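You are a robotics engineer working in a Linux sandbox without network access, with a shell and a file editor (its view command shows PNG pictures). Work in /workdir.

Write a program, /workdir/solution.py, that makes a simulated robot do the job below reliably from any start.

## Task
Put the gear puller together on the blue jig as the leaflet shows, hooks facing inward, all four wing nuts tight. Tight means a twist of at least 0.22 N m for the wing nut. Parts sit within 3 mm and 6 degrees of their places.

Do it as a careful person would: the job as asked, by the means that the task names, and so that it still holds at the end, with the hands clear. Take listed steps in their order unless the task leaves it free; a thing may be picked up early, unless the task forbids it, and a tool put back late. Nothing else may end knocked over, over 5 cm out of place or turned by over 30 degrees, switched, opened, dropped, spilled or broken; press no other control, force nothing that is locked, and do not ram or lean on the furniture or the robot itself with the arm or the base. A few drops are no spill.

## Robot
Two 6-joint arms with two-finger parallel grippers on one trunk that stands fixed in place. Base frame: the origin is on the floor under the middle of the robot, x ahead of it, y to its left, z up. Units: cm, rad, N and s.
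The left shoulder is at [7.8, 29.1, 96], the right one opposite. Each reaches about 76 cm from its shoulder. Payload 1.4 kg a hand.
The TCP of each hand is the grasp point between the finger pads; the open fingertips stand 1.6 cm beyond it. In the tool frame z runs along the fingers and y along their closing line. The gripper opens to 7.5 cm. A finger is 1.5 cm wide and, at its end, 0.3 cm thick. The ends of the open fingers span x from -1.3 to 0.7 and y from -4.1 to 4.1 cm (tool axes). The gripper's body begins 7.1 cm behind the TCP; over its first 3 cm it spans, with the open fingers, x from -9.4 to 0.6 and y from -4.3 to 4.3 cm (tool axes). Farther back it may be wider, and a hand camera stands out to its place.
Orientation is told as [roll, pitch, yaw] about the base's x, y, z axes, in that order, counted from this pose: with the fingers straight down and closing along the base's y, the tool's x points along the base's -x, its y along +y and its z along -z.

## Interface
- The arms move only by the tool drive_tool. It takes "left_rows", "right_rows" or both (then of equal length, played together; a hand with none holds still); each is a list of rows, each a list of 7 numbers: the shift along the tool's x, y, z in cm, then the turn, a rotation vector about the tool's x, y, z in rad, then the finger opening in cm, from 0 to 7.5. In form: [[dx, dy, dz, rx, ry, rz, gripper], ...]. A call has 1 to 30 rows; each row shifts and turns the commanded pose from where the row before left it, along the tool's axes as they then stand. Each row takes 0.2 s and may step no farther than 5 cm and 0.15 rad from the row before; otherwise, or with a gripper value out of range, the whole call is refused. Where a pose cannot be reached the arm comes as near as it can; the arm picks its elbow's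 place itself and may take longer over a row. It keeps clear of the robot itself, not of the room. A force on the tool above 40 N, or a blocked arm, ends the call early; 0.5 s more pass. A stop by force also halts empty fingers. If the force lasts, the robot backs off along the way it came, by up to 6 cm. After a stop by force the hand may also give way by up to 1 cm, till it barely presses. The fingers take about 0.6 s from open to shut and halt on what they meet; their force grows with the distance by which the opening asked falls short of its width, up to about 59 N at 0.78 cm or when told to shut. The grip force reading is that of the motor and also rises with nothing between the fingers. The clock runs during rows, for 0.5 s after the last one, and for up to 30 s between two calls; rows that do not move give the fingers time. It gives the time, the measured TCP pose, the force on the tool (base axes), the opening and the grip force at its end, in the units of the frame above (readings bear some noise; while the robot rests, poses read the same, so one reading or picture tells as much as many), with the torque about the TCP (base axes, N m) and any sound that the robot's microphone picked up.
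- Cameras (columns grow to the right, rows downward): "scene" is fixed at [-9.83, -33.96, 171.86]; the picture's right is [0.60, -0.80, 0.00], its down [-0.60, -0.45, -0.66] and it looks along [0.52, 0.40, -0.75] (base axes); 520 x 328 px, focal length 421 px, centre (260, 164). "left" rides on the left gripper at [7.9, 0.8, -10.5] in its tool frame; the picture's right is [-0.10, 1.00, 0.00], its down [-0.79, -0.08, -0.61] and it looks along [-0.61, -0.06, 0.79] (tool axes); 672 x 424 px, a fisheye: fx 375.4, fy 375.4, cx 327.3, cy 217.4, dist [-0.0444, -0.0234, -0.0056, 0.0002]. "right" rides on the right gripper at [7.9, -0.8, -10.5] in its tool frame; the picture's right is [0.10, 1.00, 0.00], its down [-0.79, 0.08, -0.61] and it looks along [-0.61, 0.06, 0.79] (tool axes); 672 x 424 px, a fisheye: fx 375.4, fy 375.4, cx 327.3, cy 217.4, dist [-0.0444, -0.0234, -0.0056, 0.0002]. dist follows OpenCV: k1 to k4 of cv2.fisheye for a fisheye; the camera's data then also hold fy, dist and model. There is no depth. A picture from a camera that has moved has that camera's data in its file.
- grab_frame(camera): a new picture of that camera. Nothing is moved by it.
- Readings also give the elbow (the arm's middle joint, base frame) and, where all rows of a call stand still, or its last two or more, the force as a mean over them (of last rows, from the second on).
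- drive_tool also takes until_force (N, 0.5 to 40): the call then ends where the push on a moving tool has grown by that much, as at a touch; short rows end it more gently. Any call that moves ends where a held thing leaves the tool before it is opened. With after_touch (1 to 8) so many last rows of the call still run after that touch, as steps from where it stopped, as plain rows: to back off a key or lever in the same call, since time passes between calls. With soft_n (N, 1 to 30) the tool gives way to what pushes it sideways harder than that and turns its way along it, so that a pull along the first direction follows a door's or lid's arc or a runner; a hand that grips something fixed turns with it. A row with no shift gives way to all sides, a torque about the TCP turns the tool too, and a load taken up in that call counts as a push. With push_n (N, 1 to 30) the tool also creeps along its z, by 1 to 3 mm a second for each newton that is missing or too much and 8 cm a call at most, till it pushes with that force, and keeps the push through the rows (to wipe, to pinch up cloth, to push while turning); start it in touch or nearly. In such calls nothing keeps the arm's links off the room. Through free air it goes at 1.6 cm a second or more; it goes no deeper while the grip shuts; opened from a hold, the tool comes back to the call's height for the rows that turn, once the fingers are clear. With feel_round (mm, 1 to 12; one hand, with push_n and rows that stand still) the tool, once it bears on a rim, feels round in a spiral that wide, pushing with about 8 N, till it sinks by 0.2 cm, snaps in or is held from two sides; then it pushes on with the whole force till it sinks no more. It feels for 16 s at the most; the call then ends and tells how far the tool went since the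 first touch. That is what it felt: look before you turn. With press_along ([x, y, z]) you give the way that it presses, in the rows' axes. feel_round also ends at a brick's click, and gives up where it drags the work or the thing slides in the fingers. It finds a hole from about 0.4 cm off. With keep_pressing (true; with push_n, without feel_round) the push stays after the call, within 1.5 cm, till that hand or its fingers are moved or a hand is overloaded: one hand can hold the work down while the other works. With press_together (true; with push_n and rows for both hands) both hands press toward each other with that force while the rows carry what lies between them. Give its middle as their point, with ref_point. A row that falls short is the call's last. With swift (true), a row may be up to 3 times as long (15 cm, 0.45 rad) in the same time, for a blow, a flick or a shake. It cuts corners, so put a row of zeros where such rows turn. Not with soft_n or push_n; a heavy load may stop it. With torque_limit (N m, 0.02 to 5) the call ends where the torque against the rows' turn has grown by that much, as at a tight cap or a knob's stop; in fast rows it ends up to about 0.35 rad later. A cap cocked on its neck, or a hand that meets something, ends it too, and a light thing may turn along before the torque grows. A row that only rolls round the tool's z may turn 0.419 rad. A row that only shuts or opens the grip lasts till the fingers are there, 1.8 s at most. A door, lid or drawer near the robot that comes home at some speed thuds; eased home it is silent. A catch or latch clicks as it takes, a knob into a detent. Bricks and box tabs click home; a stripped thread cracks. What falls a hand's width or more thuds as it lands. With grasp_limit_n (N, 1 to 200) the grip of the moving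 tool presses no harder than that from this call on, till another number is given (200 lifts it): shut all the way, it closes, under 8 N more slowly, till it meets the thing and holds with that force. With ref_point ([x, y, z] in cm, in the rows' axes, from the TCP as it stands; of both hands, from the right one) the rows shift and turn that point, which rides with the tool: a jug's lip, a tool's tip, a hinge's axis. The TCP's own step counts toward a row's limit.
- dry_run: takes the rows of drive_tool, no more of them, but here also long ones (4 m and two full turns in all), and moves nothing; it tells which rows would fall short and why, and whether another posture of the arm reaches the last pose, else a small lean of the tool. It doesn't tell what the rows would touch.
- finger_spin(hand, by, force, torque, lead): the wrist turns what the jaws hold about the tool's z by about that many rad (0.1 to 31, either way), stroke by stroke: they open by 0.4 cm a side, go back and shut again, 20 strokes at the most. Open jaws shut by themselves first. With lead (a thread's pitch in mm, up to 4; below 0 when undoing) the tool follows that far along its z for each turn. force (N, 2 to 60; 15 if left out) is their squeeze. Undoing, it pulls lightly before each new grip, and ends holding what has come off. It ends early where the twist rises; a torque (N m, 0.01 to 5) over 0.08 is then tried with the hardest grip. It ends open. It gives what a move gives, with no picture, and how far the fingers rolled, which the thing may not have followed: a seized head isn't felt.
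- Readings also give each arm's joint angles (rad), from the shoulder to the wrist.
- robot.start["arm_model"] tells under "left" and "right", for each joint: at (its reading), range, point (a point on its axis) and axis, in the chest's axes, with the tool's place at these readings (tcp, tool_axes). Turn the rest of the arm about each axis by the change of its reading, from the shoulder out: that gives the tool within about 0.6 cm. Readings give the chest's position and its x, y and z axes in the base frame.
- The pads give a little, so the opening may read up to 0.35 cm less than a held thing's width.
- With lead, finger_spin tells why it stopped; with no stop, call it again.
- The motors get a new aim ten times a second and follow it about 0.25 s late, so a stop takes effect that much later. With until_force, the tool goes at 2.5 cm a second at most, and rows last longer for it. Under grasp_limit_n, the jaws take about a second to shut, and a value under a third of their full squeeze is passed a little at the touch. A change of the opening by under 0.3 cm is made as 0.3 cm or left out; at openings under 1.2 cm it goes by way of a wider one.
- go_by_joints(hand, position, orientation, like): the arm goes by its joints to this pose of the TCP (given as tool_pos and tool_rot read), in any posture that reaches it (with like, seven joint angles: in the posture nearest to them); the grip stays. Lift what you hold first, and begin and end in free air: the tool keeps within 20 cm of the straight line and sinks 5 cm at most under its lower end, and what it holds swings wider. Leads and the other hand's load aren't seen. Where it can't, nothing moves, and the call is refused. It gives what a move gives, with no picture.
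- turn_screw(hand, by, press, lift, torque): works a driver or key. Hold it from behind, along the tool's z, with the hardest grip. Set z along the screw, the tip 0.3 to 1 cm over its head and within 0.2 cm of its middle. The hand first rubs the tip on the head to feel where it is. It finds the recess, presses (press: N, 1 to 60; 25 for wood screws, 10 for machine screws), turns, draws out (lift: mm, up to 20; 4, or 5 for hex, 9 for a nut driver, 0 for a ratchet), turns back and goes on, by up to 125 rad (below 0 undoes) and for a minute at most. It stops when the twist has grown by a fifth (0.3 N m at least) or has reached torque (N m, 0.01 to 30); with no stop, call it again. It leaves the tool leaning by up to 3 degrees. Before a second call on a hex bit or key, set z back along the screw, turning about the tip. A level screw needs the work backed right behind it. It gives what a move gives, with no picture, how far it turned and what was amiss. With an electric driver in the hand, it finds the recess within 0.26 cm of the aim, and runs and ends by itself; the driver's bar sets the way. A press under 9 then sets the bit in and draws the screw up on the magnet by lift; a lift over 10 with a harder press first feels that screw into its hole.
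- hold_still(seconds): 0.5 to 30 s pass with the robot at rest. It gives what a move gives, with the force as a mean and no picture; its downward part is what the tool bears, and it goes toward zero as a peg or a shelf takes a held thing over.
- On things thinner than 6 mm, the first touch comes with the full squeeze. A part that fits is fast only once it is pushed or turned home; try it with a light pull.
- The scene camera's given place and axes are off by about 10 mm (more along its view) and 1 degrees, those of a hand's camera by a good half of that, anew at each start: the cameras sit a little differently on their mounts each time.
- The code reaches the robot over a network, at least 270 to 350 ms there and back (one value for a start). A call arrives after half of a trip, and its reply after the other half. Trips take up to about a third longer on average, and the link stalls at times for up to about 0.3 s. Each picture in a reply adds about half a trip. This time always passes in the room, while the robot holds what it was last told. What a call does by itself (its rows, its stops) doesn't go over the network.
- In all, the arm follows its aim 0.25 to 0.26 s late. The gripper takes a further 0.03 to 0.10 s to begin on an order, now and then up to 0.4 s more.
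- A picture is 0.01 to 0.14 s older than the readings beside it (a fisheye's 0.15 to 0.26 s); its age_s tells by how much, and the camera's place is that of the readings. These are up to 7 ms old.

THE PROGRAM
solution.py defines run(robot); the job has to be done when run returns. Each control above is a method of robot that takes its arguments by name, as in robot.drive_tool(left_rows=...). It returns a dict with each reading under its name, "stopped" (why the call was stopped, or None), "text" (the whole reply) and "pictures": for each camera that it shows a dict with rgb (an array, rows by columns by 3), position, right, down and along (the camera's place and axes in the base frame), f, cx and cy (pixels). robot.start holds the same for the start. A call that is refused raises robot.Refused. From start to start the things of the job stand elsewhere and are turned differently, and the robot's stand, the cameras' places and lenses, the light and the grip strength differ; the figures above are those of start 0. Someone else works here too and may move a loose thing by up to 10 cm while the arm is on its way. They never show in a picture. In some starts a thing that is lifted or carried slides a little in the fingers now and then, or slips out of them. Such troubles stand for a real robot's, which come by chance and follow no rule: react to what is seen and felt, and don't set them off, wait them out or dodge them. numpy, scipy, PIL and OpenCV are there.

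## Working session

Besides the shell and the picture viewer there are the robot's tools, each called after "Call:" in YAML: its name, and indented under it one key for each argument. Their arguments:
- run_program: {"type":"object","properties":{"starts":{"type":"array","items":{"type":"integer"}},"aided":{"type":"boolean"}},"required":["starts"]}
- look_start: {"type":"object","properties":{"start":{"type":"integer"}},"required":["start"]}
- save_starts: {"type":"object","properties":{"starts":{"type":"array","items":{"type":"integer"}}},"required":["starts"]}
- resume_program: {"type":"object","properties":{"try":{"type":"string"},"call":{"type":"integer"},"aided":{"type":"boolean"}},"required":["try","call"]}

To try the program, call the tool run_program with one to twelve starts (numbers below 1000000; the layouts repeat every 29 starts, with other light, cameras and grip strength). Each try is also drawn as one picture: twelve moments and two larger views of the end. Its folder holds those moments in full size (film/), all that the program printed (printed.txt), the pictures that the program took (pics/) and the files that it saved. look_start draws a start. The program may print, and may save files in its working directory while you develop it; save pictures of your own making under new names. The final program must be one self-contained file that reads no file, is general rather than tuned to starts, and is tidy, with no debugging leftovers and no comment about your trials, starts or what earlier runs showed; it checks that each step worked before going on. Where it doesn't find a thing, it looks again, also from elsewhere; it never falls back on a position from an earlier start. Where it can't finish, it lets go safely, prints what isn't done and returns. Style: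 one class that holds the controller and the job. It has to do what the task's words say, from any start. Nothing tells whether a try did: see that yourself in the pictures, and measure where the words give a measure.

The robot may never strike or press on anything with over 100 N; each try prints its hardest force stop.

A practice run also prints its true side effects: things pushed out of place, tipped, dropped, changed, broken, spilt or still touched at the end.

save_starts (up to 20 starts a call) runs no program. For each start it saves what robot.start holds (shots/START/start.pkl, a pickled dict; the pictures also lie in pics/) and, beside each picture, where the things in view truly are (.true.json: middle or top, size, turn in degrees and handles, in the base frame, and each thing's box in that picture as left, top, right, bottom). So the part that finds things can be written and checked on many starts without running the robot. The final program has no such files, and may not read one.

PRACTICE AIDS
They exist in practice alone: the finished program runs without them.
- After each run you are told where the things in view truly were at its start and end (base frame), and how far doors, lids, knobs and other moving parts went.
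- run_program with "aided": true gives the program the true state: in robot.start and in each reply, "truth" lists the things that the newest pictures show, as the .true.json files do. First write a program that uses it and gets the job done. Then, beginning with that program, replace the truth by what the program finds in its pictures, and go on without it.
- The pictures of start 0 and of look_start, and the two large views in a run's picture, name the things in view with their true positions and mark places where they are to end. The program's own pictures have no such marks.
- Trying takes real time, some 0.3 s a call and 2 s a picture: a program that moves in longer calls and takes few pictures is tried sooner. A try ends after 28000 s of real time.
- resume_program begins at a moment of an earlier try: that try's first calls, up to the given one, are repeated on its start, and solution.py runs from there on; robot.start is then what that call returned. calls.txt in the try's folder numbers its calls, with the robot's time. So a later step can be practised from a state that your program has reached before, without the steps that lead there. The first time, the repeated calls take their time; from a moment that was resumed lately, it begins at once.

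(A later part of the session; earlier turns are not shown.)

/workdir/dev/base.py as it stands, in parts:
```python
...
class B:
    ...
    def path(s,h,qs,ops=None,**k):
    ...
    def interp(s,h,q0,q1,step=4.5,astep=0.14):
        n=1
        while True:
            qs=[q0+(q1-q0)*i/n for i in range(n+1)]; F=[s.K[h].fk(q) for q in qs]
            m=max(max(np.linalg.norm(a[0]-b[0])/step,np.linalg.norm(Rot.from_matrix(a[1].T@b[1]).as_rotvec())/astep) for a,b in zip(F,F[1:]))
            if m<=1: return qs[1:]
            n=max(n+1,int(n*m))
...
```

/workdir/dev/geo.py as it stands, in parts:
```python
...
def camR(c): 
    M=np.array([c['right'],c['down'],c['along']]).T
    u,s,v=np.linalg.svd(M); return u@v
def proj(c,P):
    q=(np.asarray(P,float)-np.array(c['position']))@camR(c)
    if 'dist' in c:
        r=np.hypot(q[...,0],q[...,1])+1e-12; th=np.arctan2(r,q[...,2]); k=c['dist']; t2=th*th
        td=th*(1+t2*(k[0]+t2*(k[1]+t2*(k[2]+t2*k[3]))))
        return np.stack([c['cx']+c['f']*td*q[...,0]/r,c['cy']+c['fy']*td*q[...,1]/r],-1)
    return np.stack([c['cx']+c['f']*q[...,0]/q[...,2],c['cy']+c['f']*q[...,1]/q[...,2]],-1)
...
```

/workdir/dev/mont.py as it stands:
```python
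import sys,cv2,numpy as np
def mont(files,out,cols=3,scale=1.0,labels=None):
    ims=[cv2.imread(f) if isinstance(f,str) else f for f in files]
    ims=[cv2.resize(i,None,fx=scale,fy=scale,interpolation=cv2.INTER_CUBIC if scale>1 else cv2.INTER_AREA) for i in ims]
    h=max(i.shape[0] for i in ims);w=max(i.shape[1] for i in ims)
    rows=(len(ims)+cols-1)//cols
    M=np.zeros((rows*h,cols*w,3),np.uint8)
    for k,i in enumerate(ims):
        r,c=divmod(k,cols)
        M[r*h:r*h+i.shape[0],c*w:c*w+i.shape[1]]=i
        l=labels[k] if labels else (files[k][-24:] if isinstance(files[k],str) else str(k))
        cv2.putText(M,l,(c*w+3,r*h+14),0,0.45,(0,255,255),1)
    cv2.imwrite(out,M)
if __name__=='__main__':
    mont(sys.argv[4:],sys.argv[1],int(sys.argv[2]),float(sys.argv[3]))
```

```bash
cd /workdir; ls runs; cat > dev/show.py <<'E'
import sys,pickle,cv2
sys.path.insert(0,'/workdir/dev')
from mont import mont
L=[e for e in pickle.load(open(sys.argv[1],'rb')) if e['kind']=='pic']
idx=eval(sys.argv[2]); 
mont([cv2.rotate(L[i]['pic']['rgb'][:,:,::-1],cv2.ROTATE_180) if L[i]['h']!='scene' else L[i]['pic']['rgb'][:,:,::-1] for i in idx],'/workdir/tmp/a.png',int(sys.argv[3]),float(sys.argv[4]),[str(i) for i in idx])
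print(len(L))
E
python3 dev/show.py runs/007_start5/log.pkl "range(0,56,4)" 4 0.6
```

```text
003_start0
004_start0
005_start0
006_start0
006_start1
007_start0
007_start12
007_start22
007_start5
56
```

View /workdir/tmp/a.png

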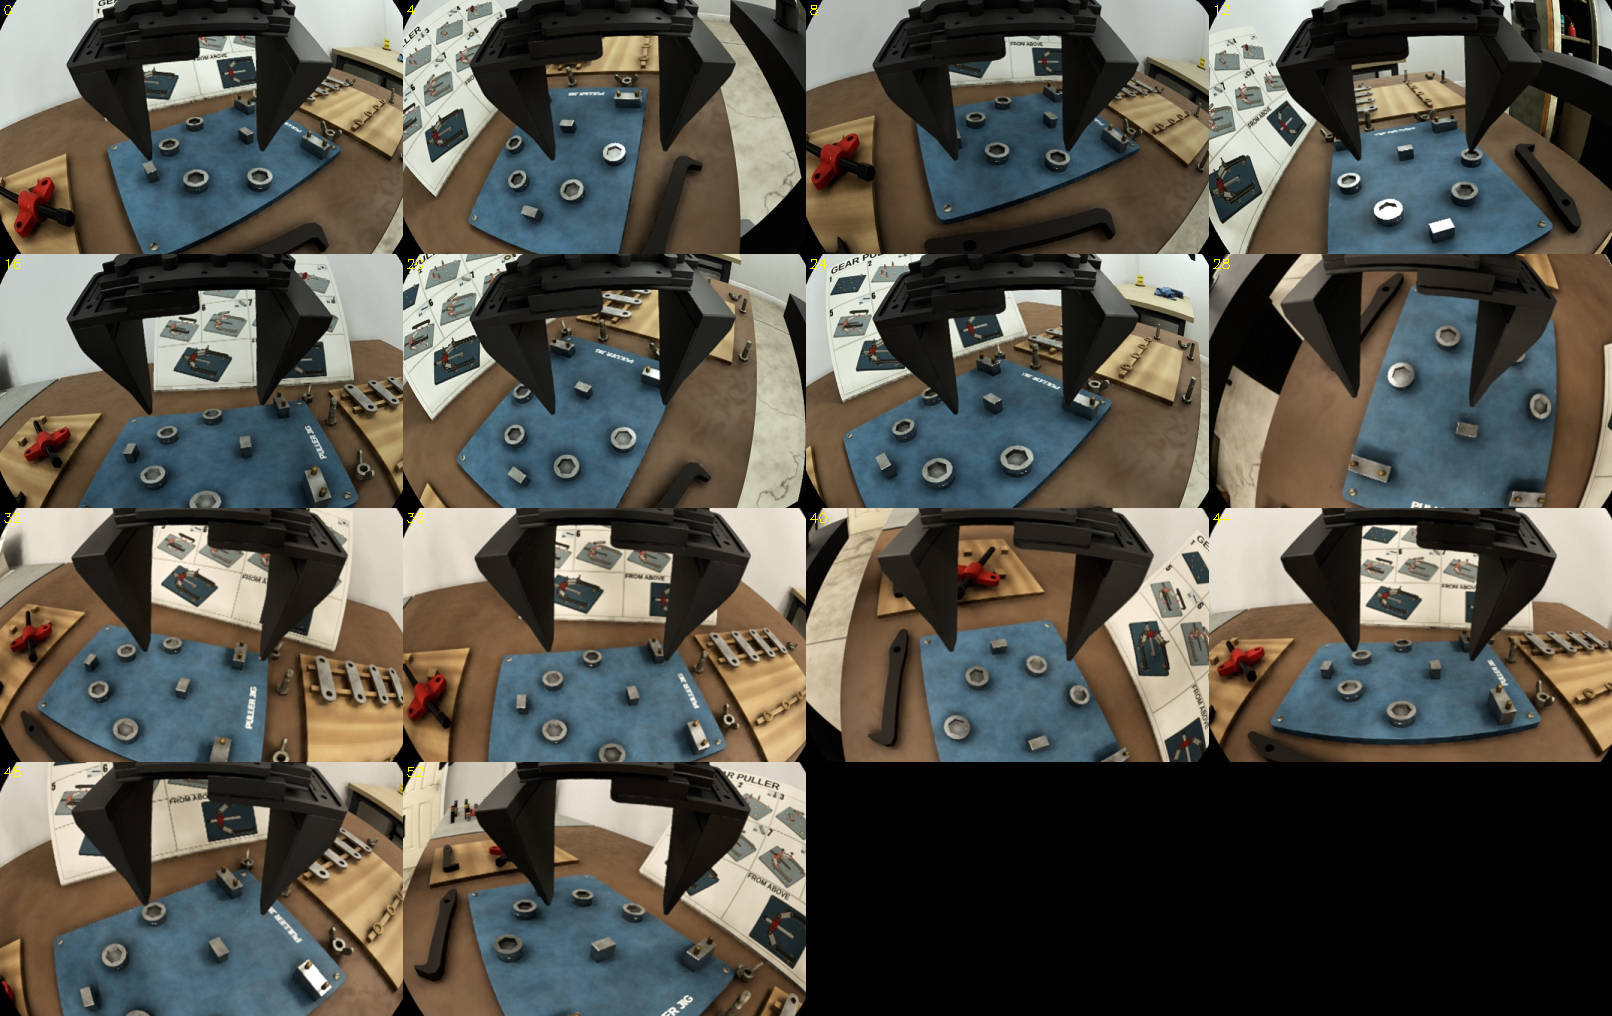

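```bash
cd /workdir; cat >> dev/geo.py <<'E'
def ortho(c,x0,x1,y0,y1,z,res=20):
    xs=np.arange(x1,x0,-1/res);ys=np.arange(y1,y0,-1/res)
    X,Y=np.meshgrid(xs,ys,indexing='ij')
    uv=proj(c,np.stack([X,Y,np.full_like(X,z)],-1)).astype(np.float32)
    return cv2.remap(c['rgb'][:,:,::-1].copy(),uv[...,0],uv[...,1],cv2.INTER_CUBIC)
E
python3 -c "
import sys,pickle;sys.path.insert(0,'dev')
from geo import *
from mont import mont
for s in (0,5,12,22):
  L=[e for e in pickle.load(open(f'runs/007_start{s}/log.pkl','rb')) if e['kind']=='pic']
  for i in (0,30): c=L[i]['pic'];print(s,c['f'],c['fy'],c['cx'],c['cy'],c['dist'].tolist(), (L[i]['R'].T@(c['position']-L[i]['p'])).round(2),(L[i]['R'].T@camR(c)).T.round(3).tolist())
L=[e for e in pickle.load(open(f'runs/007_start5/log.pkl','rb')) if e['kind']=='pic']
o=np.argsort([e['pic']['along'][2] for e in L])[:6];print(o)
mont([ortho(L[i]['pic'],30,60,-25,12,75,14) for i in o],'tmp/a.png',3,1,[str(i) for i in o])
"
```

```text
0 375.4 375.4 327.3 217.4 [-0.0444, -0.0234, -0.0056, 0.0002] [  7.98   0.82 -10.53] [[-0.1, 0.995, 0.0], [-0.787, -0.079, -0.612], [-0.608, -0.061, 0.791]]
0 375.4 375.4 327.3 217.4 [-0.0444, -0.0234, -0.0056, 0.0002] [  7.91  -0.76 -10.35] [[0.093, 0.996, 0.001], [-0.788, 0.074, -0.611], [-0.609, 0.056, 0.791]]
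5 375.4 375.4 327.3 217.4 [-0.0444, -0.0234, -0.0056, 0.0002] [  8.01   0.91 -10.45] [[-0.1, 0.995, -0.0], [-0.787, -0.079, -0.612], [-0.609, -0.061, 0.791]]
5 375.4 375.4 327.3 217.4 [-0.0444, -0.0234, -0.0056, 0.0002] [  7.9   -0.77 -10.33] [[0.096, 0.995, -0.0], [-0.786, 0.076, -0.614], [-0.611, 0.059, 0.79]]
12 375.4 375.4 327.3 217.4 [-0.0444, -0.0234, -0.0056, 0.0002] [  7.99   0.69 -10.51] [[-0.099, 0.995, -0.001], [-0.787, -0.079, -0.612], [-0.609, -0.06, 0.791]]
12 375.4 375.4 327.3 217.4 [-0.0444, -0.0234, -0.0056, 0.0002] [  7.98  -0.65 -10.46] [[0.094, 0.996, 0.002], [-0.789, 0.076, -0.61], [-0.608, 0.056, 0.792]]
22 375.4 375.4 327.3 217.4 [-0.0444, -0.0234, -0.0056, 0.0002] [  7.89   0.85 -10.51] [[-0.098, 0.995, -0.002], [-0.786, -0.078, -0.613], [-0.61, -0.059, 0.79]]
22 375.4 375.4 327.3 217.4 [-0.0444, -0.0234, -0.0056, 0.0002] [  7.88  -0.82 -10.37] [[0.1, 0.995, -0.0], [-0.787, 0.079, -0.612], [-0.609, 0.061, 0.791]]
[28 38 42 47 43 46]
```

View /workdir/tmp/a.png

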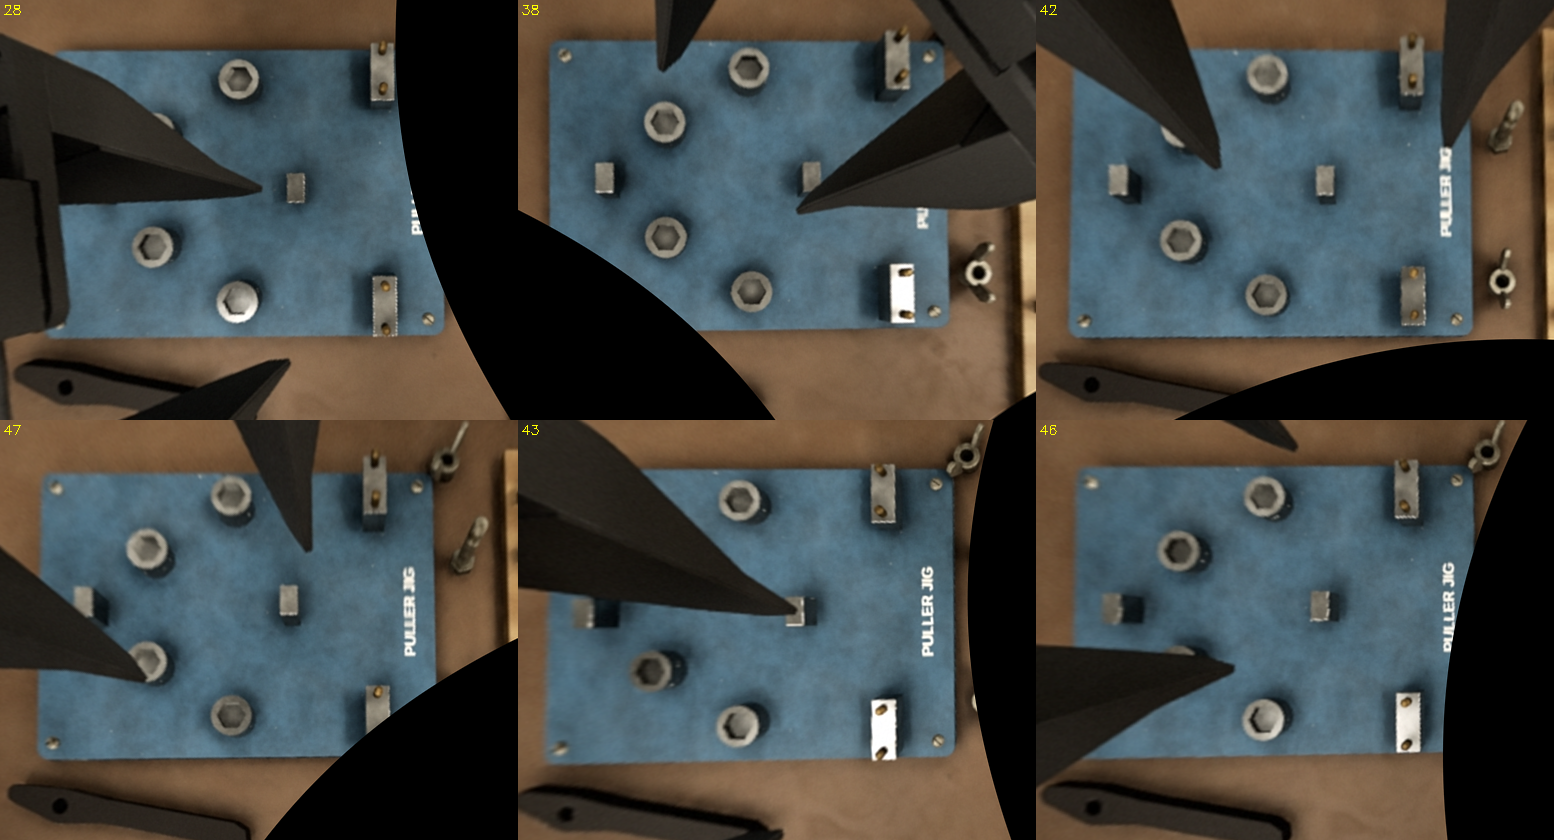

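```bash
cd /workdir; python3 -c "
import sys,pickle;sys.path.insert(0,'dev')
from geo import *
from mont import mont
ims=[]
for s,i,x,y in ((5,0,200,200),(5,20,180,220),(0,4,200,200),(12,0,200,200),(22,0,200,200),(5,44,400,230)):
  L=[e for e in pickle.load(open(f'runs/007_start{s}/log.pkl','rb')) if e['kind']=='pic']
  ims.append(cv2.rotate(L[i]['pic']['rgb'][:,:,::-1],cv2.ROTATE_180)[y:y+150,x:x+260])
mont(ims,'tmp/a.png',2,3)
"
```

```text
(no output)
```

View /workdir/tmp/a.png

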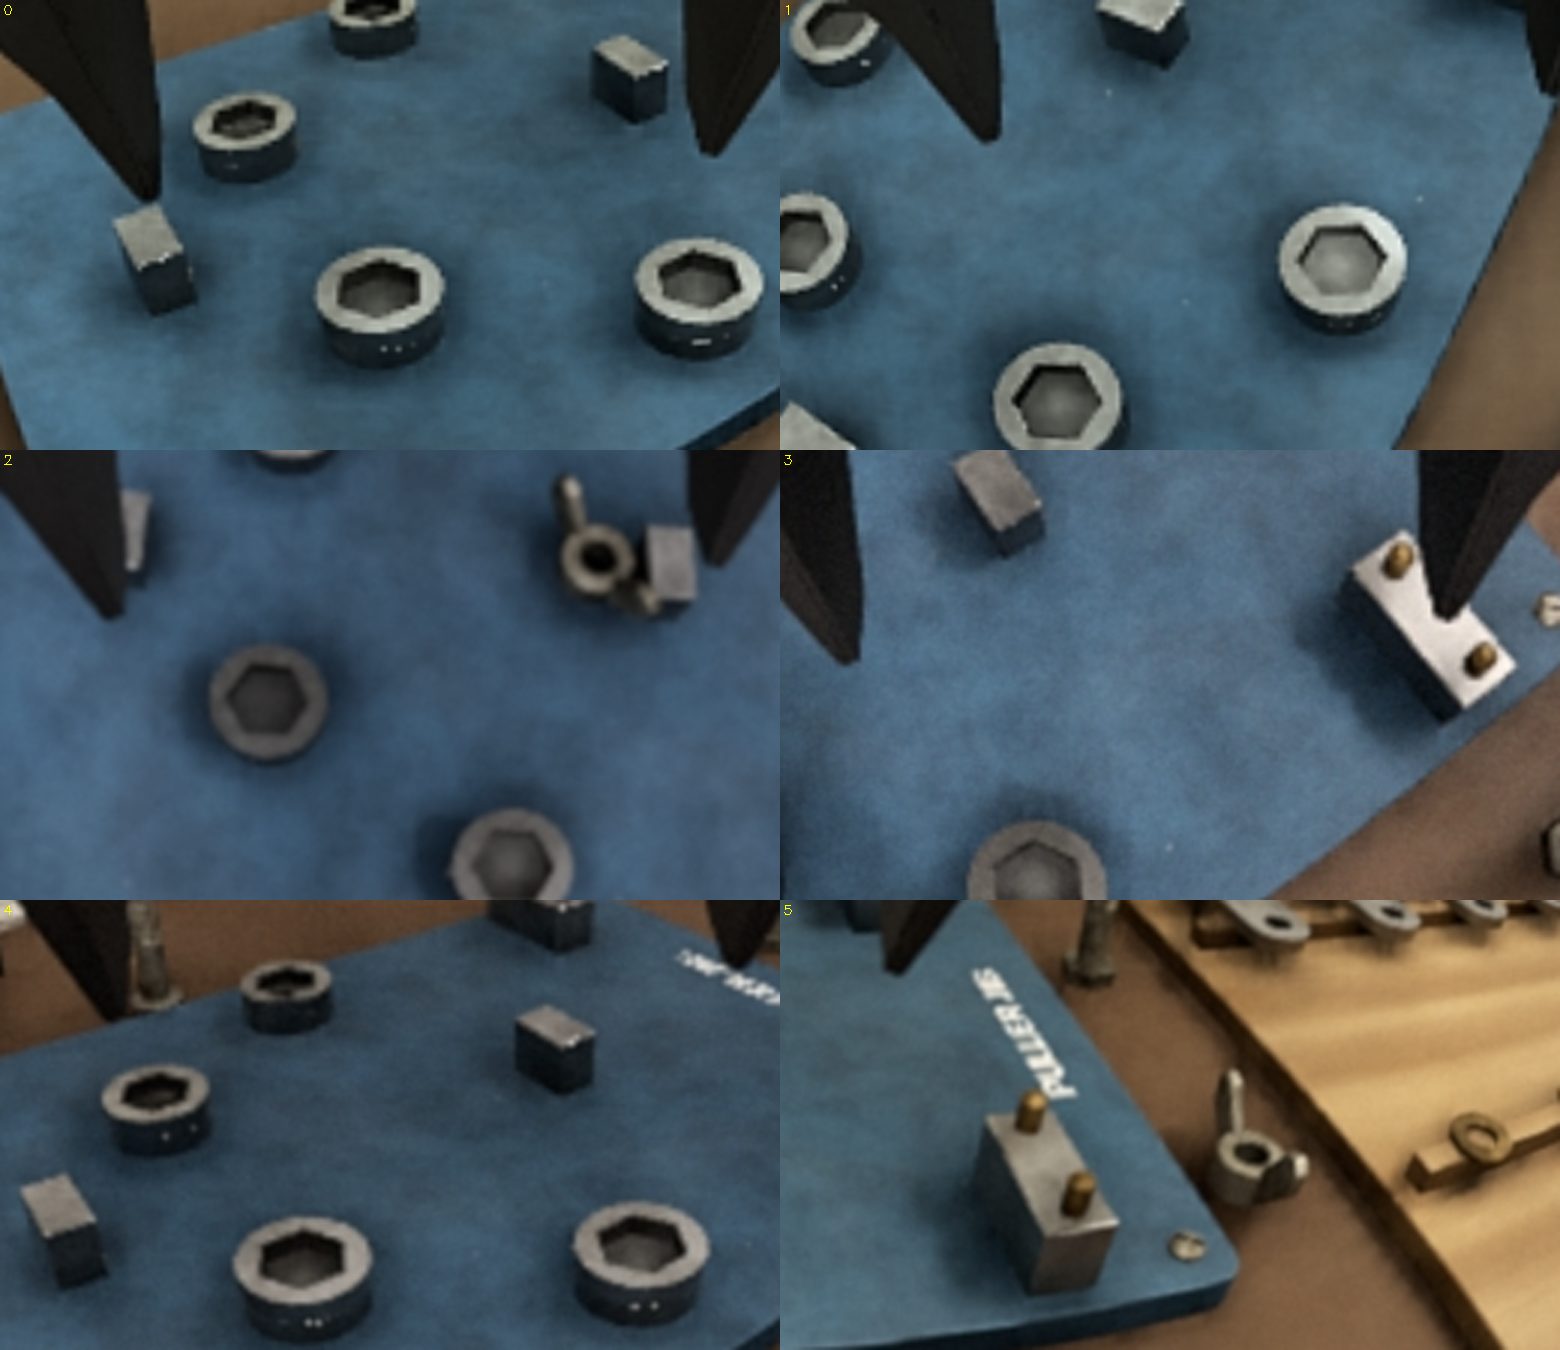

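```bash
cd /workdir; mkdir -p src; cat > src/a_geom.py <<'E'
"""Assembles the gear puller on its jig.  Lengths are in cm, angles in rad."""
from types import SimpleNamespace as Item

import cv2
import numpy as np
from scipy import ndimage
from scipy.spatial.transform import Rotation

X, Y, Z = np.eye(3)


# ---------------------------------------------------------------- frames

def turn(vector):
    """Rotation matrix of a rotation vector."""
    return cv2.Rodrigues(np.asarray(vector, float))[0]


def rotvec(matrix):
    return Rotation.from_matrix(matrix).as_rotvec()


def frame(place=(0, 0, 0), axes=np.eye(3)):
    pose = np.eye(4)
    pose[:3, :3], pose[:3, 3] = axes, place
    return pose


def level(x, y, z, yaw=0.0):
    return frame((x, y, z), turn(Z * yaw))


def inverse(pose):
    return frame(-pose[:3, :3].T @ pose[:3, 3], pose[:3, :3].T)


def carry(pose, points):
    return np.asarray(points, float) @ pose[:3, :3].T + pose[:3, 3]


def nudge(step):
    return frame(step[:3], turn(step[3:]))


def gap(start, end):
    """Shift and turn that lead from one pose to another, in the first one's axes."""
    relative = inverse(start) @ end
    return np.r_[relative[:3, 3], rotvec(relative[:3, :3])]


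def heading(pose):
    return np.arctan2(pose[1, 0], pose[0, 0])


def wrap(angle, period=2 * np.pi):
    return (angle + period / 2) % period - period / 2


def unit(vectors):
    return vectors / (np.linalg.norm(vectors, axis=-1, keepdims=True) + 1e-12)


# ---------------------------------------------------------------- solids

def ring(radius, x=0.0, y=0.0, corners=28, start=0.0):
    angles = start + np.arange(corners) * 2 * np.pi / corners
    return np.c_[x + radius * np.cos(angles), y + radius * np.sin(angles)]


def hexagon(across_flats, x=0.0, y=0.0):
    """A hexagon with two of its flats facing along x."""
    return ring(across_flats / np.sqrt(3), x, y, 6, np.pi / 6)


def rounded(length, width, radius=0.0, x=0.0, y=0.0):
    """A rectangle with round corners."""
    points = []
    for k, (sx, sy) in enumerate([(1, 1), (-1, 1), (-1, -1), (1, -1)]):
        for a in (k + np.linspace(0, 1, 7 if radius else 1)) * np.pi / 2:
            point = (x + sx * (length / 2 - radius) + radius * np.cos(a),
                     y + sy * (width / 2 - radius) + radius * np.sin(a))
            if not points or np.hypot(*np.subtract(point, points[-1])) > 1e-6:
                points.append(point)
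    return np.array(points[:-1] if np.allclose(points[0], points[-1]) else points)


def prism(outline, low, high, holes=(), pose=np.eye(4), step=0.2, foot=True):
    """An extruded outline: points along its edges, each with the two faces that meet there."""
    edges = []
    for loop, outward in [(outline, 1)] + [(hole, -1) for hole in holes]:
        loop = np.asarray(loop, float)
        ahead = np.roll(loop, -1, 0)
        sense = np.sign(np.sum(loop[:, 0] * ahead[:, 1] - loop[:, 1] * ahead[:, 0]))
        along = np.c_[ahead - loop, np.zeros(len(loop))]
        walls = unit(np.cross(along, Z)) * sense * outward
        for corner, side, wall, before in zip(loop, along, walls, np.roll(walls, 1, 0)):
            edges.append((np.r_[corner, high], side, wall, Z, True))
            edges.append((np.r_[corner, low], side, wall, -Z, foot))
            edges.append((np.r_[corner, low], Z * (high - low), wall, before, wall @ before < 0.75))
    rows = []
    for start, side, one, other, sharp in edges:
        length = np.linalg.norm(side)
        count = max(1, round(length / step))
        for t in (np.arange(count) + 0.5) / count:
            rows.append(np.r_[carry(pose, start + t * side), pose[:3, :3] @ side / length,
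                              pose[:3, :3] @ one, pose[:3, :3] @ other, sharp, length / count])
    corner, far = np.min(outline, 0), np.max(outline, 0)
    inside = np.zeros(np.ceil((far - corner)[::-1] * 25).astype(int) + 1, np.uint8)
    cv2.fillPoly(inside, [np.round((np.asarray(loop) - corner) * 25).astype(np.int32) for loop in [outline, *holes]], 1)
    inside = cv2.erode(inside, np.ones((3, 3), np.uint8), borderValue=0)
    return Item(edges=np.array(rows), into=inverse(pose), inside=inside.astype(bool),
                low=np.r_[corner, low + 0.03], high=np.r_[far, high - 0.03])


def solid(*prisms):
    edges = np.vstack([part.edges for part in prisms])
    return Item(prisms=prisms, points=edges[:, :3], along=edges[:, 3:6], one=edges[:, 6:9], other=edges[:, 9:12],
                sharp=edges[:, 12] > 0, length=edges[:, 13], radius=np.linalg.norm(edges[:, :3], axis=1).max())


def hidden(points, eye, things):
    """Which points lie behind or inside one of the things, given as (solid, pose)."""
    covered = np.zeros(len(points), bool)
    for shape, pose in things:
        for part in shape.prisms:
            into = part.into @ inverse(pose)
            start = carry(into, points)
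            way = carry(into, eye) - start
            way[np.abs(way) < 1e-9] = 1e-9
            a, b = (part.low - start) / way, (part.high - start) / way
            enter, leave = np.maximum(np.minimum(a, b).max(1), 0), np.minimum(np.maximum(a, b).min(1), 1)
            k = np.flatnonzero((enter < leave) & ~covered)
            if len(k):
                t = enter[k, None] + (leave - enter)[k, None] * np.linspace(0.02, 0.98, 8)
                cell = np.round((start[k, None, :2] + t[..., None] * way[k, None, :2] - part.low[:2]) * 25).astype(int)
                covered[k] = part.inside[cell[..., 1], cell[..., 0]].any(1)
    return covered


# ---------------------------------------------------------------- pictures

def project(lens, points):
    """Pixels of points given in the camera's axes."""
    x, y, z = np.moveaxis(points, -1, 0)
    r = np.hypot(x, y) + 1e-9
    if lens.dist is None:
        scale = lens.f / np.maximum(z, 1e-3)
    else:
        angle = np.minimum(np.arctan2(r, z), 1.35)
        scale = lens.f * angle * np.polyval(np.r_[lens.dist[::-1], 1], angle ** 2) / r
    return np.stack([lens.cx + scale * x, lens.cy + scale * y], -1)


def rays(lens, pixels):
    """Unit directions, in the camera's axes, of pixels."""
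    flat = (np.asarray(pixels, float) - (lens.cx, lens.cy)) / lens.f
    if lens.dist is None:
        return unit(np.concatenate([flat, np.ones_like(flat[..., :1])], -1))
    r = np.linalg.norm(flat, axis=-1, keepdims=True) + 1e-9
    angles = np.linspace(0, 1.35, 400)
    angle = np.interp(r, angles * np.polyval(np.r_[lens.dist[::-1], 1], angles ** 2), angles)
    return np.concatenate([flat / r * np.sin(angle), np.cos(angle)], -1)


def pixels_of(view, points):
    return project(view.lens, carry(inverse(view.pose), points))


def ground(view, pixels, height):
    """Where the rays of pixels meet a level plane."""
    way = rays(view.lens, pixels) @ view.pose[:3, :3].T
    return view.pose[:3, 3] + way * ((height - view.pose[2, 3]) / np.minimum(way[..., 2:], -1e-3))


def sample(image, pixels, mode=cv2.INTER_LINEAR):
    """Values of an image at any array of pixels; zero outside it."""
    flat = pixels.reshape(-1, 2).astype(np.float32)
    padded = np.zeros((-(-max(len(flat), 1) // 1024) * 1024, 2), np.float32)
    padded[:len(flat)] = flat
    values = cv2.remap(image, padded.reshape(-1, 1024, 2), None, mode)
    return values.reshape(-1, *image.shape[2:])[:len(flat)].reshape(pixels.shape[:-1] + image.shape[2:])


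def make_view(picture, pose):
    """A picture with its lens, its pose and the layers that edges are sought in."""
    lens = Item(f=picture['f'], cx=picture['cx'], cy=picture['cy'],
                dist=np.array(picture['dist']) if 'dist' in picture else None)
    rgb = cv2.GaussianBlur(picture['rgb'].astype(np.float32), (0, 0), 0.7)
    red, green, blue = np.moveaxis(rgb, -1, 0)
    grey = rgb.mean(2)
    layers = np.dstack([grey, cv2.GaussianBlur(red - blue, (0, 0), 0.6), cv2.GaussianBlur(green - (red + blue) / 2, (0, 0), 0.6)])
    usable = np.zeros(grey.shape, np.uint8)
    usable[4:-4, 4:-4] = 1
    if lens.dist is not None:
        rows, columns = np.indices(grey.shape)
        usable[np.hypot(columns - lens.cx, rows - lens.cy) > 0.93 * lens.f] = 0
    return Item(lens=lens, pose=pose, rgb=rgb, layers=layers, usable=usable)


def outline(view, things, others=()):
    """The visible edge points of things: places, directions and lengths in the base frame."""
    eye = view.pose[:3, 3]
    points, along, length, owner = [], [], [], []
    for number, (shape, pose) in enumerate(things):
        sight = carry(inverse(pose), eye) - shape.points
        one, other = np.sum(sight * shape.one, 1) > 0, np.sum(sight * shape.other, 1) > 0
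        k = np.flatnonzero((one != other) | (one & shape.sharp))
        points.append(carry(pose, shape.points[k]))
        along.append(shape.along[k] @ pose[:3, :3].T)
        length.append(shape.length[k])
        owner.append(np.c_[np.full(len(k), number), k])
    points, along, length, owner = map(np.concatenate, (points, along, length, owner))
    k = np.flatnonzero(sample(view.usable, pixels_of(view, points), cv2.INTER_NEAREST))
    k = k[~hidden(points[k], eye, [*things, *others])]
    return Item(points=points[k], along=along[k], length=length[k], owner=owner[k])


def across(view, points, along):
    """Pixels of edge points, the normals there, and how many pixels a cm of edge covers."""
    at = pixels_of(view, points)
    tangent = (pixels_of(view, points + 0.01 * along) - at) * 100
    scale = np.linalg.norm(tangent, axis=-1)
    return at, np.stack([tangent[..., 1], -tangent[..., 0]], -1) / (scale[..., None] + 1e-9), scale


def contrast(view, at, normals, offsets):
    """Edge strength, from 0 to 1, at offsets along the normals."""
    places = at[..., None, :] + normals[..., None, :] * offsets[:, None]
    ahead, behind = (sample(view.layers, places + side * normals[..., None, :]) for side in (0.8, -0.8))
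    change = np.linalg.norm(ahead - behind, axis=-1)
    return change / (change + 5 + 0.05 * (ahead[..., 0] + behind[..., 0])), change


def settle(view, things, pivot, spread, others=(), reaches=(6, 4, 3, 2.5, 2.5)):
    """Moves things together about a pivot frame till their edges lie on those of the picture.

    spread tells how far the start may be off along and about the pivot's axes.  Returns the
    motion (base frame), the share of the edges that the picture confirms, and their length in pixels.
    """
    motion, spread = np.eye(4), np.maximum(spread, 1e-6)
    back = inverse(pivot)
    for number, reach in enumerate(reaches):
        if number % 2 == 0:
            seen = outline(view, [(shape, motion @ pose) for shape, pose in things], others)
            rest, rest_along = carry(inverse(motion), seen.points), seen.along @ motion[:3, :3]
        if len(rest) < 8:
            return Item(motion=motion, match=0.0, amount=0.0)
        points = carry(motion, rest)
        at, normals, scale = across(view, points, rest_along @ motion[:3, :3].T)
        offsets = np.arange(-reach - 0.5, reach + 0.6, 0.5)
        strength, change = contrast(view, at, normals, offsets)
        peaks = (change[:, 1:-1] >= change[:, :-2]) & (change[:, 1:-1] > change[:, 2:])
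        merit = peaks * strength[:, 1:-1] * np.exp(-0.5 * (offsets[1:-1] / reach) ** 2)
        k, best = np.arange(len(at)), merit.argmax(1) + 1
        before, top, after = change[k, best - 1], change[k, best], change[k, best + 1]
        found = offsets[best] + 0.25 * np.clip((before - after) / np.minimum(before - 2 * top + after, -1e-6), -1, 1)
        span = seen.length * scale
        trust = (merit.max(1) > 0) * strength[k, best] ** 2
        moved = motion @ pivot
        local = carry(inverse(moved), points)
        slope = np.stack([np.sum((pixels_of(view, carry(moved @ nudge(step), local)) - at) * normals, 1) * 1e3
                          for step in np.eye(6) * 1e-3], 1) * spread
        prior, step = gap(pivot, moved) / spread, np.zeros(6)
        for width in (reach, 0.5 * reach, 0.3 * reach):
            weight = trust * np.minimum(span, 6) / 4 / (1 + ((found - slope @ step) / width) ** 2) ** 2
            step = np.linalg.solve((slope.T * weight) @ slope + np.eye(6), (slope.T * weight) @ found - prior)
        motion = moved @ nudge(step * spread) @ back
    miss = found - slope @ step
    confirmed = (merit.max(1) > 0) * np.clip(strength[k, best] * 2.5 - 0.4, 0, 1) * np.exp(-0.5 * (miss / 1.0) ** 2)
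    return Item(motion=motion, match=float(confirmed @ span / span.sum()), amount=float(span.sum()),
                seen=seen, miss=miss, weight=weight, at=at, normals=normals, found=found, confirmed=confirmed, span=span)


def slide(view, things, reach, others=(), count=1):
    """The shifts of the things across the line of sight, up to reach pixels, that suit the picture best."""
    seen = outline(view, things, others)
    if len(seen.points) < 8:
        return []
    keep = np.unique(np.linspace(0, len(seen.points) - 1, 220).astype(int))
    points = seen.points[keep]
    at, normals, scale = across(view, points, seen.along[keep])
    span = np.minimum(seen.length[keep] * scale, 6)
    middle = points.mean(0)
    sight = middle - view.pose[:3, 3]
    sideways = unit(np.cross(sight, view.pose[:3, 1]))
    ways = np.array([sideways, unit(np.cross(sight, sideways))]) * np.linalg.norm(sight) / view.lens.f
    flow = np.stack([pixels_of(view, points + way) - at for way in ways])
    steps = np.arange(-reach, reach + 0.1, 1.5)
    grid = np.stack(np.meshgrid(steps, steps, indexing='ij'), -1)
    strength = contrast(view, at + np.einsum('abk,knc->abnc', grid, flow), normals, np.zeros(1))[0][..., 0]
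    score = strength @ span / span.sum()
    tops = np.argwhere(score == ndimage.maximum_filter(score, 5))
    tops = tops[np.argsort(-score[tuple(tops.T)])[:count]]
    return [(score[a, b], frame(grid[a, b] @ ways)) for a, b in tops]
E
cat > dev/jigfit.py <<'E'
import sys,pickle,time
exec(open('/workdir/src/a_geom.py').read())
sys.path.insert(0,'/workdir/dev')
from mont import mont
np.set_printoptions(precision=3,suppress=True,linewidth=200)
def campose(c):
    u,s,v=np.linalg.svd(np.array([c['right'],c['down'],c['along']]).T); return frame(c['position'],u@v)
def draw(view,things,others=(),s=2,img=None,col=(0,255,0)):
    im=cv2.resize(np.clip(view.rgb[:,:,::-1],0,255).astype(np.uint8),None,fx=s,fy=s,interpolation=cv2.INTER_CUBIC) if img is None else img
    o=outline(view,things,others)
    for u in pixels_of(view,o.points): 
        x,y=np.round((u+0.5)*s-0.5).astype(int); im[y,x]=col
        if s>=3: im[y:y+2,x:x+2]=col
    return im
G=dict(W=20.6,L=28.4,xi=4.0,yi=5.8,xo=7.8,yo=0.0,R=1.45,hp=1.0,af=1.8,dp=0.6,r1=10.0,r2=-4.5,rw=2.0,rl=1.2,hr=1.5,bx=7.8,by=-10.4,bw=4.0,bl=1.6,hb=1.6,px=1.45,pr=0.3,ph=0.9,sx=9.3,sy=13.2,sr=0.42,th=1.0,cr=0.8)
def mkjig(G):
    g=Item(**G); P=[prism(rounded(g.W,g.L,g.cr),-g.th,0,step=0.5)]
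    for s in (1,-1):
        for x,y in ((g.xi,g.yi),(g.xo,g.yo)):
            P.append(prism(ring(g.R,s*x,y),0,g.hp,[hexagon(g.af,s*x,y)]))
            P.append(prism(ring(g.R-0.2,s*x,y),0,g.hp-g.dp))
            P[-1].edges=P[-1].edges[:0]
        P.append(prism(rounded(g.bw,g.bl,0,s*g.bx,g.by),0,g.hb))
        for t in (1,-1):
            P.append(prism(ring(g.pr,s*g.bx+t*g.px,g.by,12),g.hb,g.hb+g.ph))
            P.append(prism(ring(g.sr,s*g.sx,t*g.sy,12),0,0.1))
    for y in (g.r1,g.r2): P.append(prism(rounded(g.rw,g.rl,0,0,y),0,g.hr))
    return solid(*P)
def gripmask(views):
    g=np.array([v.rgb.max(2) for v in views]); m=np.percentile(g,85,axis=0)<75
    lab,n=ndimage.label(m); m=lab==np.bincount(lab[m]).argmax()
    return cv2.dilate(m.astype(np.uint8),np.ones((9,9),np.uint8))
def load(run,s):
    L=[e for e in pickle.load(open(f'/workdir/runs/{run}_start{s}/log.pkl','rb')) if e['kind']=='pic']
    for e in L: e['v']=make_view(e['pic'],campose(e['pic'])); e['nom']=campose(e['pic'])
    for h in ('left','right'):
        vs=[e['v'] for e in L if e['h']==h]
        if len(vs)>5:
            m=gripmask(vs)
            for v in vs: v.usable[m>0]=0
    return L
JIGS={0:(45,13.5),5:(46.5,-7),12:(40,28.5),22:(40,-6.5)}
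def locate(v,jig,T,coarse=True):
    best=None
    cands=[m for _,m in slide(v,[(jig,T)],42,count=3)] if coarse else [np.eye(4)]
    for m in cands:
        f=settle(v,[(jig,m@T)],m@T,np.array([2,2,2,.1,.1,.1]),reaches=(10,8,6,4,3,2.5,2.5) if coarse else (4,3,2.5,2.5))
        f.T=f.motion@m@T
        if best is None or f.match>best.match: best=f
    return best
if __name__=='__main__':
    jig=mkjig(G); print(len(jig.points))
    for s in (5,0,12,22):
        L=load('007',s); T=level(*JIGS[s],75); out=[]
        t=time.time()
        for e in L:
            f=locate(e['v'],jig,T); e['f']=f; out.append(np.r_[gap(T,f.T),f.match])
        out=np.array(out); print(s,(time.time()-t)/len(L),np.median(out,0),np.sort(out[:,6]).round(2)[::4])
        if s==5: mont([draw(L[i]['v'],[(jig,L[i]['f'].T)]) for i in (0,20,38,44)],'/workdir/tmp/a.png',2,0.7)
E
python3 dev/jigfit.py
```

```text
2752
5 0.12500298874718802 [ 0.378  1.441 -0.26  -0.017  0.004  0.004  0.589] [0.35 0.5  0.54 0.55 0.56 0.57 0.58 0.59 0.6  0.61 0.61 0.62 0.63 0.64]
0 0.12495992013386317 [ 1.822  1.764  0.417 -0.005 -0.003 -0.015  0.565] [0.37 0.44 0.47 0.51 0.52 0.53 0.56 0.57 0.58 0.58 0.59 0.6  0.6  0.61]
12 0.1332276165485382 [ 1.838  1.847  1.449  0.008  0.    -0.016  0.506] [0.24 0.26 0.28 0.35 0.38 0.4  0.46 0.53 0.54 0.57 0.58 0.59 0.61 0.62]
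22 0.1261829904147557 [2.134 2.459 0.322 0.016 0.014 0.024 0.447] [0.19 0.31 0.35 0.38 0.41 0.42 0.42 0.45 0.47 0.53 0.54 0.55 0.58 0.6 ]
```

View /workdir/tmp/a.png

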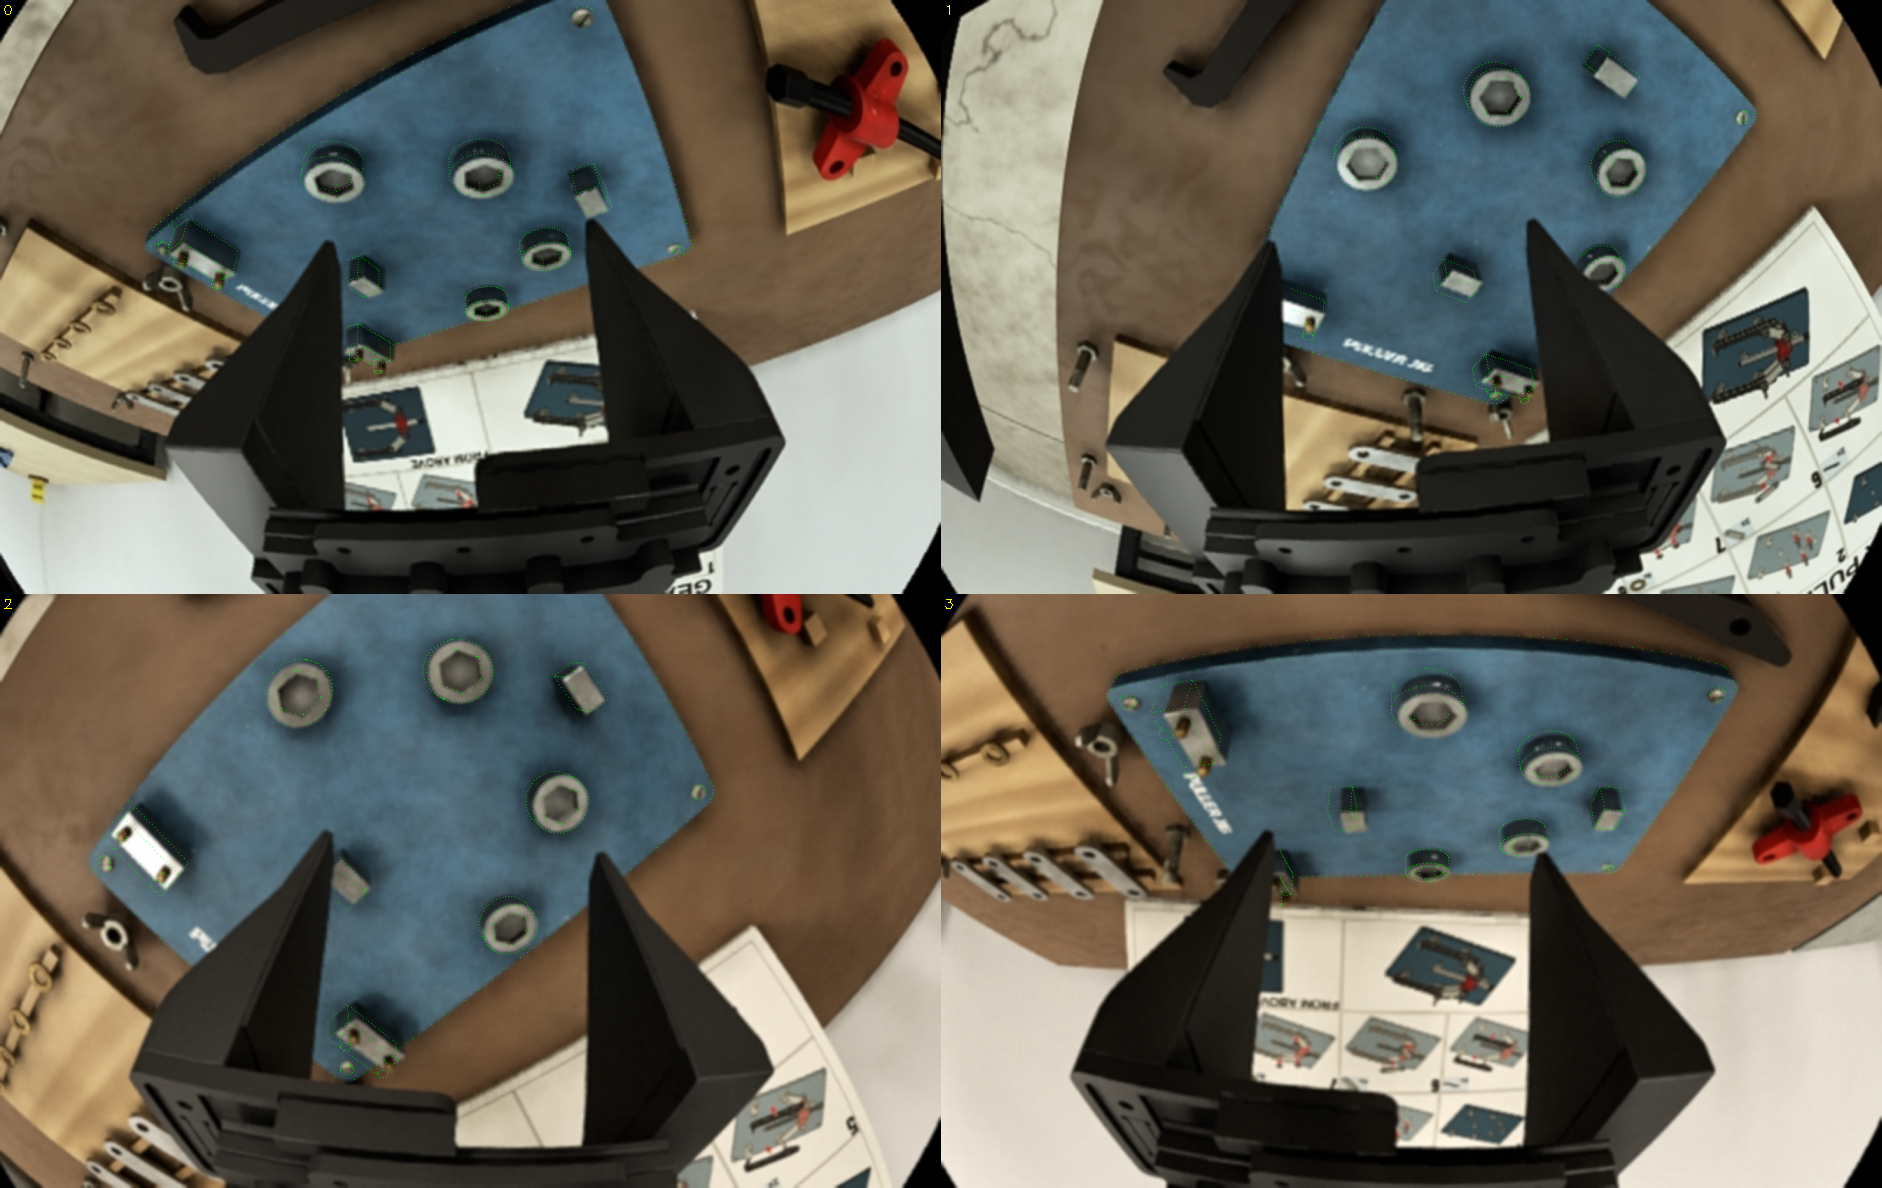

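```bash
cd /workdir; cat > dev/ba.py <<'E'
exec(open('/workdir/dev/jigfit.py').read().split("if __name__")[0])
JIGS={0:(46.8,15.3),5:(46.9,-5.5),12:(41.8,30.3),22:(42,-4.2)}
def bundle(E,mk,G,keys,iters=6,prior=0.3,spread=np.array([2,2,2,.1,.1,.1]),lens=False,reaches=(4,3,2.5,2.5),minmatch=0.3,verbose=True):
    for it in range(iters):
        S=mk(G); dS=[]
        for k in keys:
            for d in (1e-3,-1e-3,1e-5):
                G2=dict(G);G2[k]+=d;S2=mk(G2)
                if len(S2.points)==len(S.points) and np.abs(S2.points-S.points).max()<0.02: break
            else: print('count',k); S2=S
            dS.append((S2.points-S.points)/d)
        dS=np.array(dS); cams=sorted(set(e.get('cam',0) for e in E)); n=len(keys)+(3*len(cams) if lens else 0)
        H=np.zeros((n,n));g=np.zeros(n);ms=[]
        for e in E:
            v=e['v'];f=settle(v,[(S,e['T'])],e['T'],spread,e.get('others',()),reaches=reaches);e['T']=f.motion@e['T'];ms.append(f.match);e['match']=f.match
            if f.match<minmatch: continue
            k=f.seen.owner[:,1];P=S.points[k];at=pixels_of(v,carry(e['T'],P))
            Jp=np.stack([np.sum((pixels_of(v,carry(e['T']@nudge(st),P))-at)*f.normals,1)*1e4 for st in np.eye(6)*1e-4],1)*spread
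            Jg=np.zeros((len(k),n))
            Jg[:,:len(keys)]=np.stack([np.sum((pixels_of(v,carry(e['T'],P+1e-3*d[k]))-at)*f.normals,1)*1e3 for d in dS],1)
            if lens:
                c=len(keys)+3*cams.index(e['cam']); Jg[:,c]=np.sum((at-(v.lens.cx,v.lens.cy))/v.lens.f*f.normals,1)*30; Jg[:,c+1:c+3]=f.normals*30
            w=f.weight; A=np.linalg.inv((Jp.T*w)@Jp+np.eye(6)); Bm=(Jg.T*w)@Jp
            H+=(Jg.T*w)@Jg-Bm@A@Bm.T; g+=(Jg.T*w)@f.miss-Bm@A@((Jp.T*w)@f.miss)
        d=np.linalg.solve(H+np.eye(n)/prior**2,g)*1.3
        for k,x in zip(keys,d): G[k]+=x
        if lens:
            for e in E:
                c=len(keys)+3*cams.index(e['cam']); e['v'].lens.f+=30*d[c];e['v'].lens.cx+=30*d[c+1];e['v'].lens.cy+=30*d[c+2]
        if verbose or it==iters-1: print(it,np.mean(ms).round(3),{k:round(float(G[k]),3) for k in keys} if it==iters-1 else '')
    if lens:
        for c in cams: l=[e['v'].lens for e in E if e['cam']==c][0]; print(c,round(l.f,1),round(l.cx,1),round(l.cy,1))
if __name__=='__main__':
    G.update(hr=1.9,hb=2.1,r2=-4.2,by=-10.2,ph=0.8)
    jig=mkjig(G);E=[]
    for s in (5,0,12,22):
        for e in load('007',s):
            f=locate(e['v'],jig,level(*JIGS[s],75)); e['T']=f.T; e['cam']=(s,e['h']); e['s']=s
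            if f.match>0.45: E.append(e)
    print(len(E))
    bundle(E,mkjig,G,[k for k in G if k not in('dp','W')],8,reaches=(5,4,3,2.5),lens=True)
    pickle.dump((G,[{k:e[k] for k in e if k not in('v','pic','truth')} for e in E]),open('/workdir/tmp/ba.pkl','wb'))
    jig=mkjig(G)
    mont([draw(E[i]['v'],[(jig,E[i]['T'])],s=3)[0:900,300:1700] for i in (0,44)],'/workdir/tmp/a.png',1,0.9)
E
python3 dev/ba.py
```

```text
197
0 0.574 
1 0.616 
2 0.657 
3 0.701 
4 0.753 
5 0.803 
6 0.854 
7 0.878 {'L': 28.177, 'xi': 3.893, 'yi': 5.839, 'xo': 7.589, 'yo': 0.115, 'R': 1.368, 'hp': 1.131, 'af': 1.693, 'r1': 9.733, 'r2': -3.895, 'rw': 1.936, 'rl': 1.158, 'hr': 1.593, 'bx': 7.785, 'by': -9.732, 'bw': 3.863, 'bl': 1.557, 'hb': 1.71, 'px': 1.362, 'pr': 0.278, 'ph': 0.758, 'sx': 9.143, 'sy': 12.931, 'sr': 0.399, 'th': 0.877, 'cr': 0.778}
(0, 'left') 374.8 328.6 216.5
(0, 'right') 374.0 329.4 216.1
(5, 'left') 374.4 328.0 215.6
(5, 'right') 374.2 329.3 216.6
(12, 'left') 374.3 328.4 216.6
(12, 'right') 372.8 329.7 215.7
(22, 'left') 374.9 328.0 215.7
(22, 'right') 373.9 329.4 216.5
```

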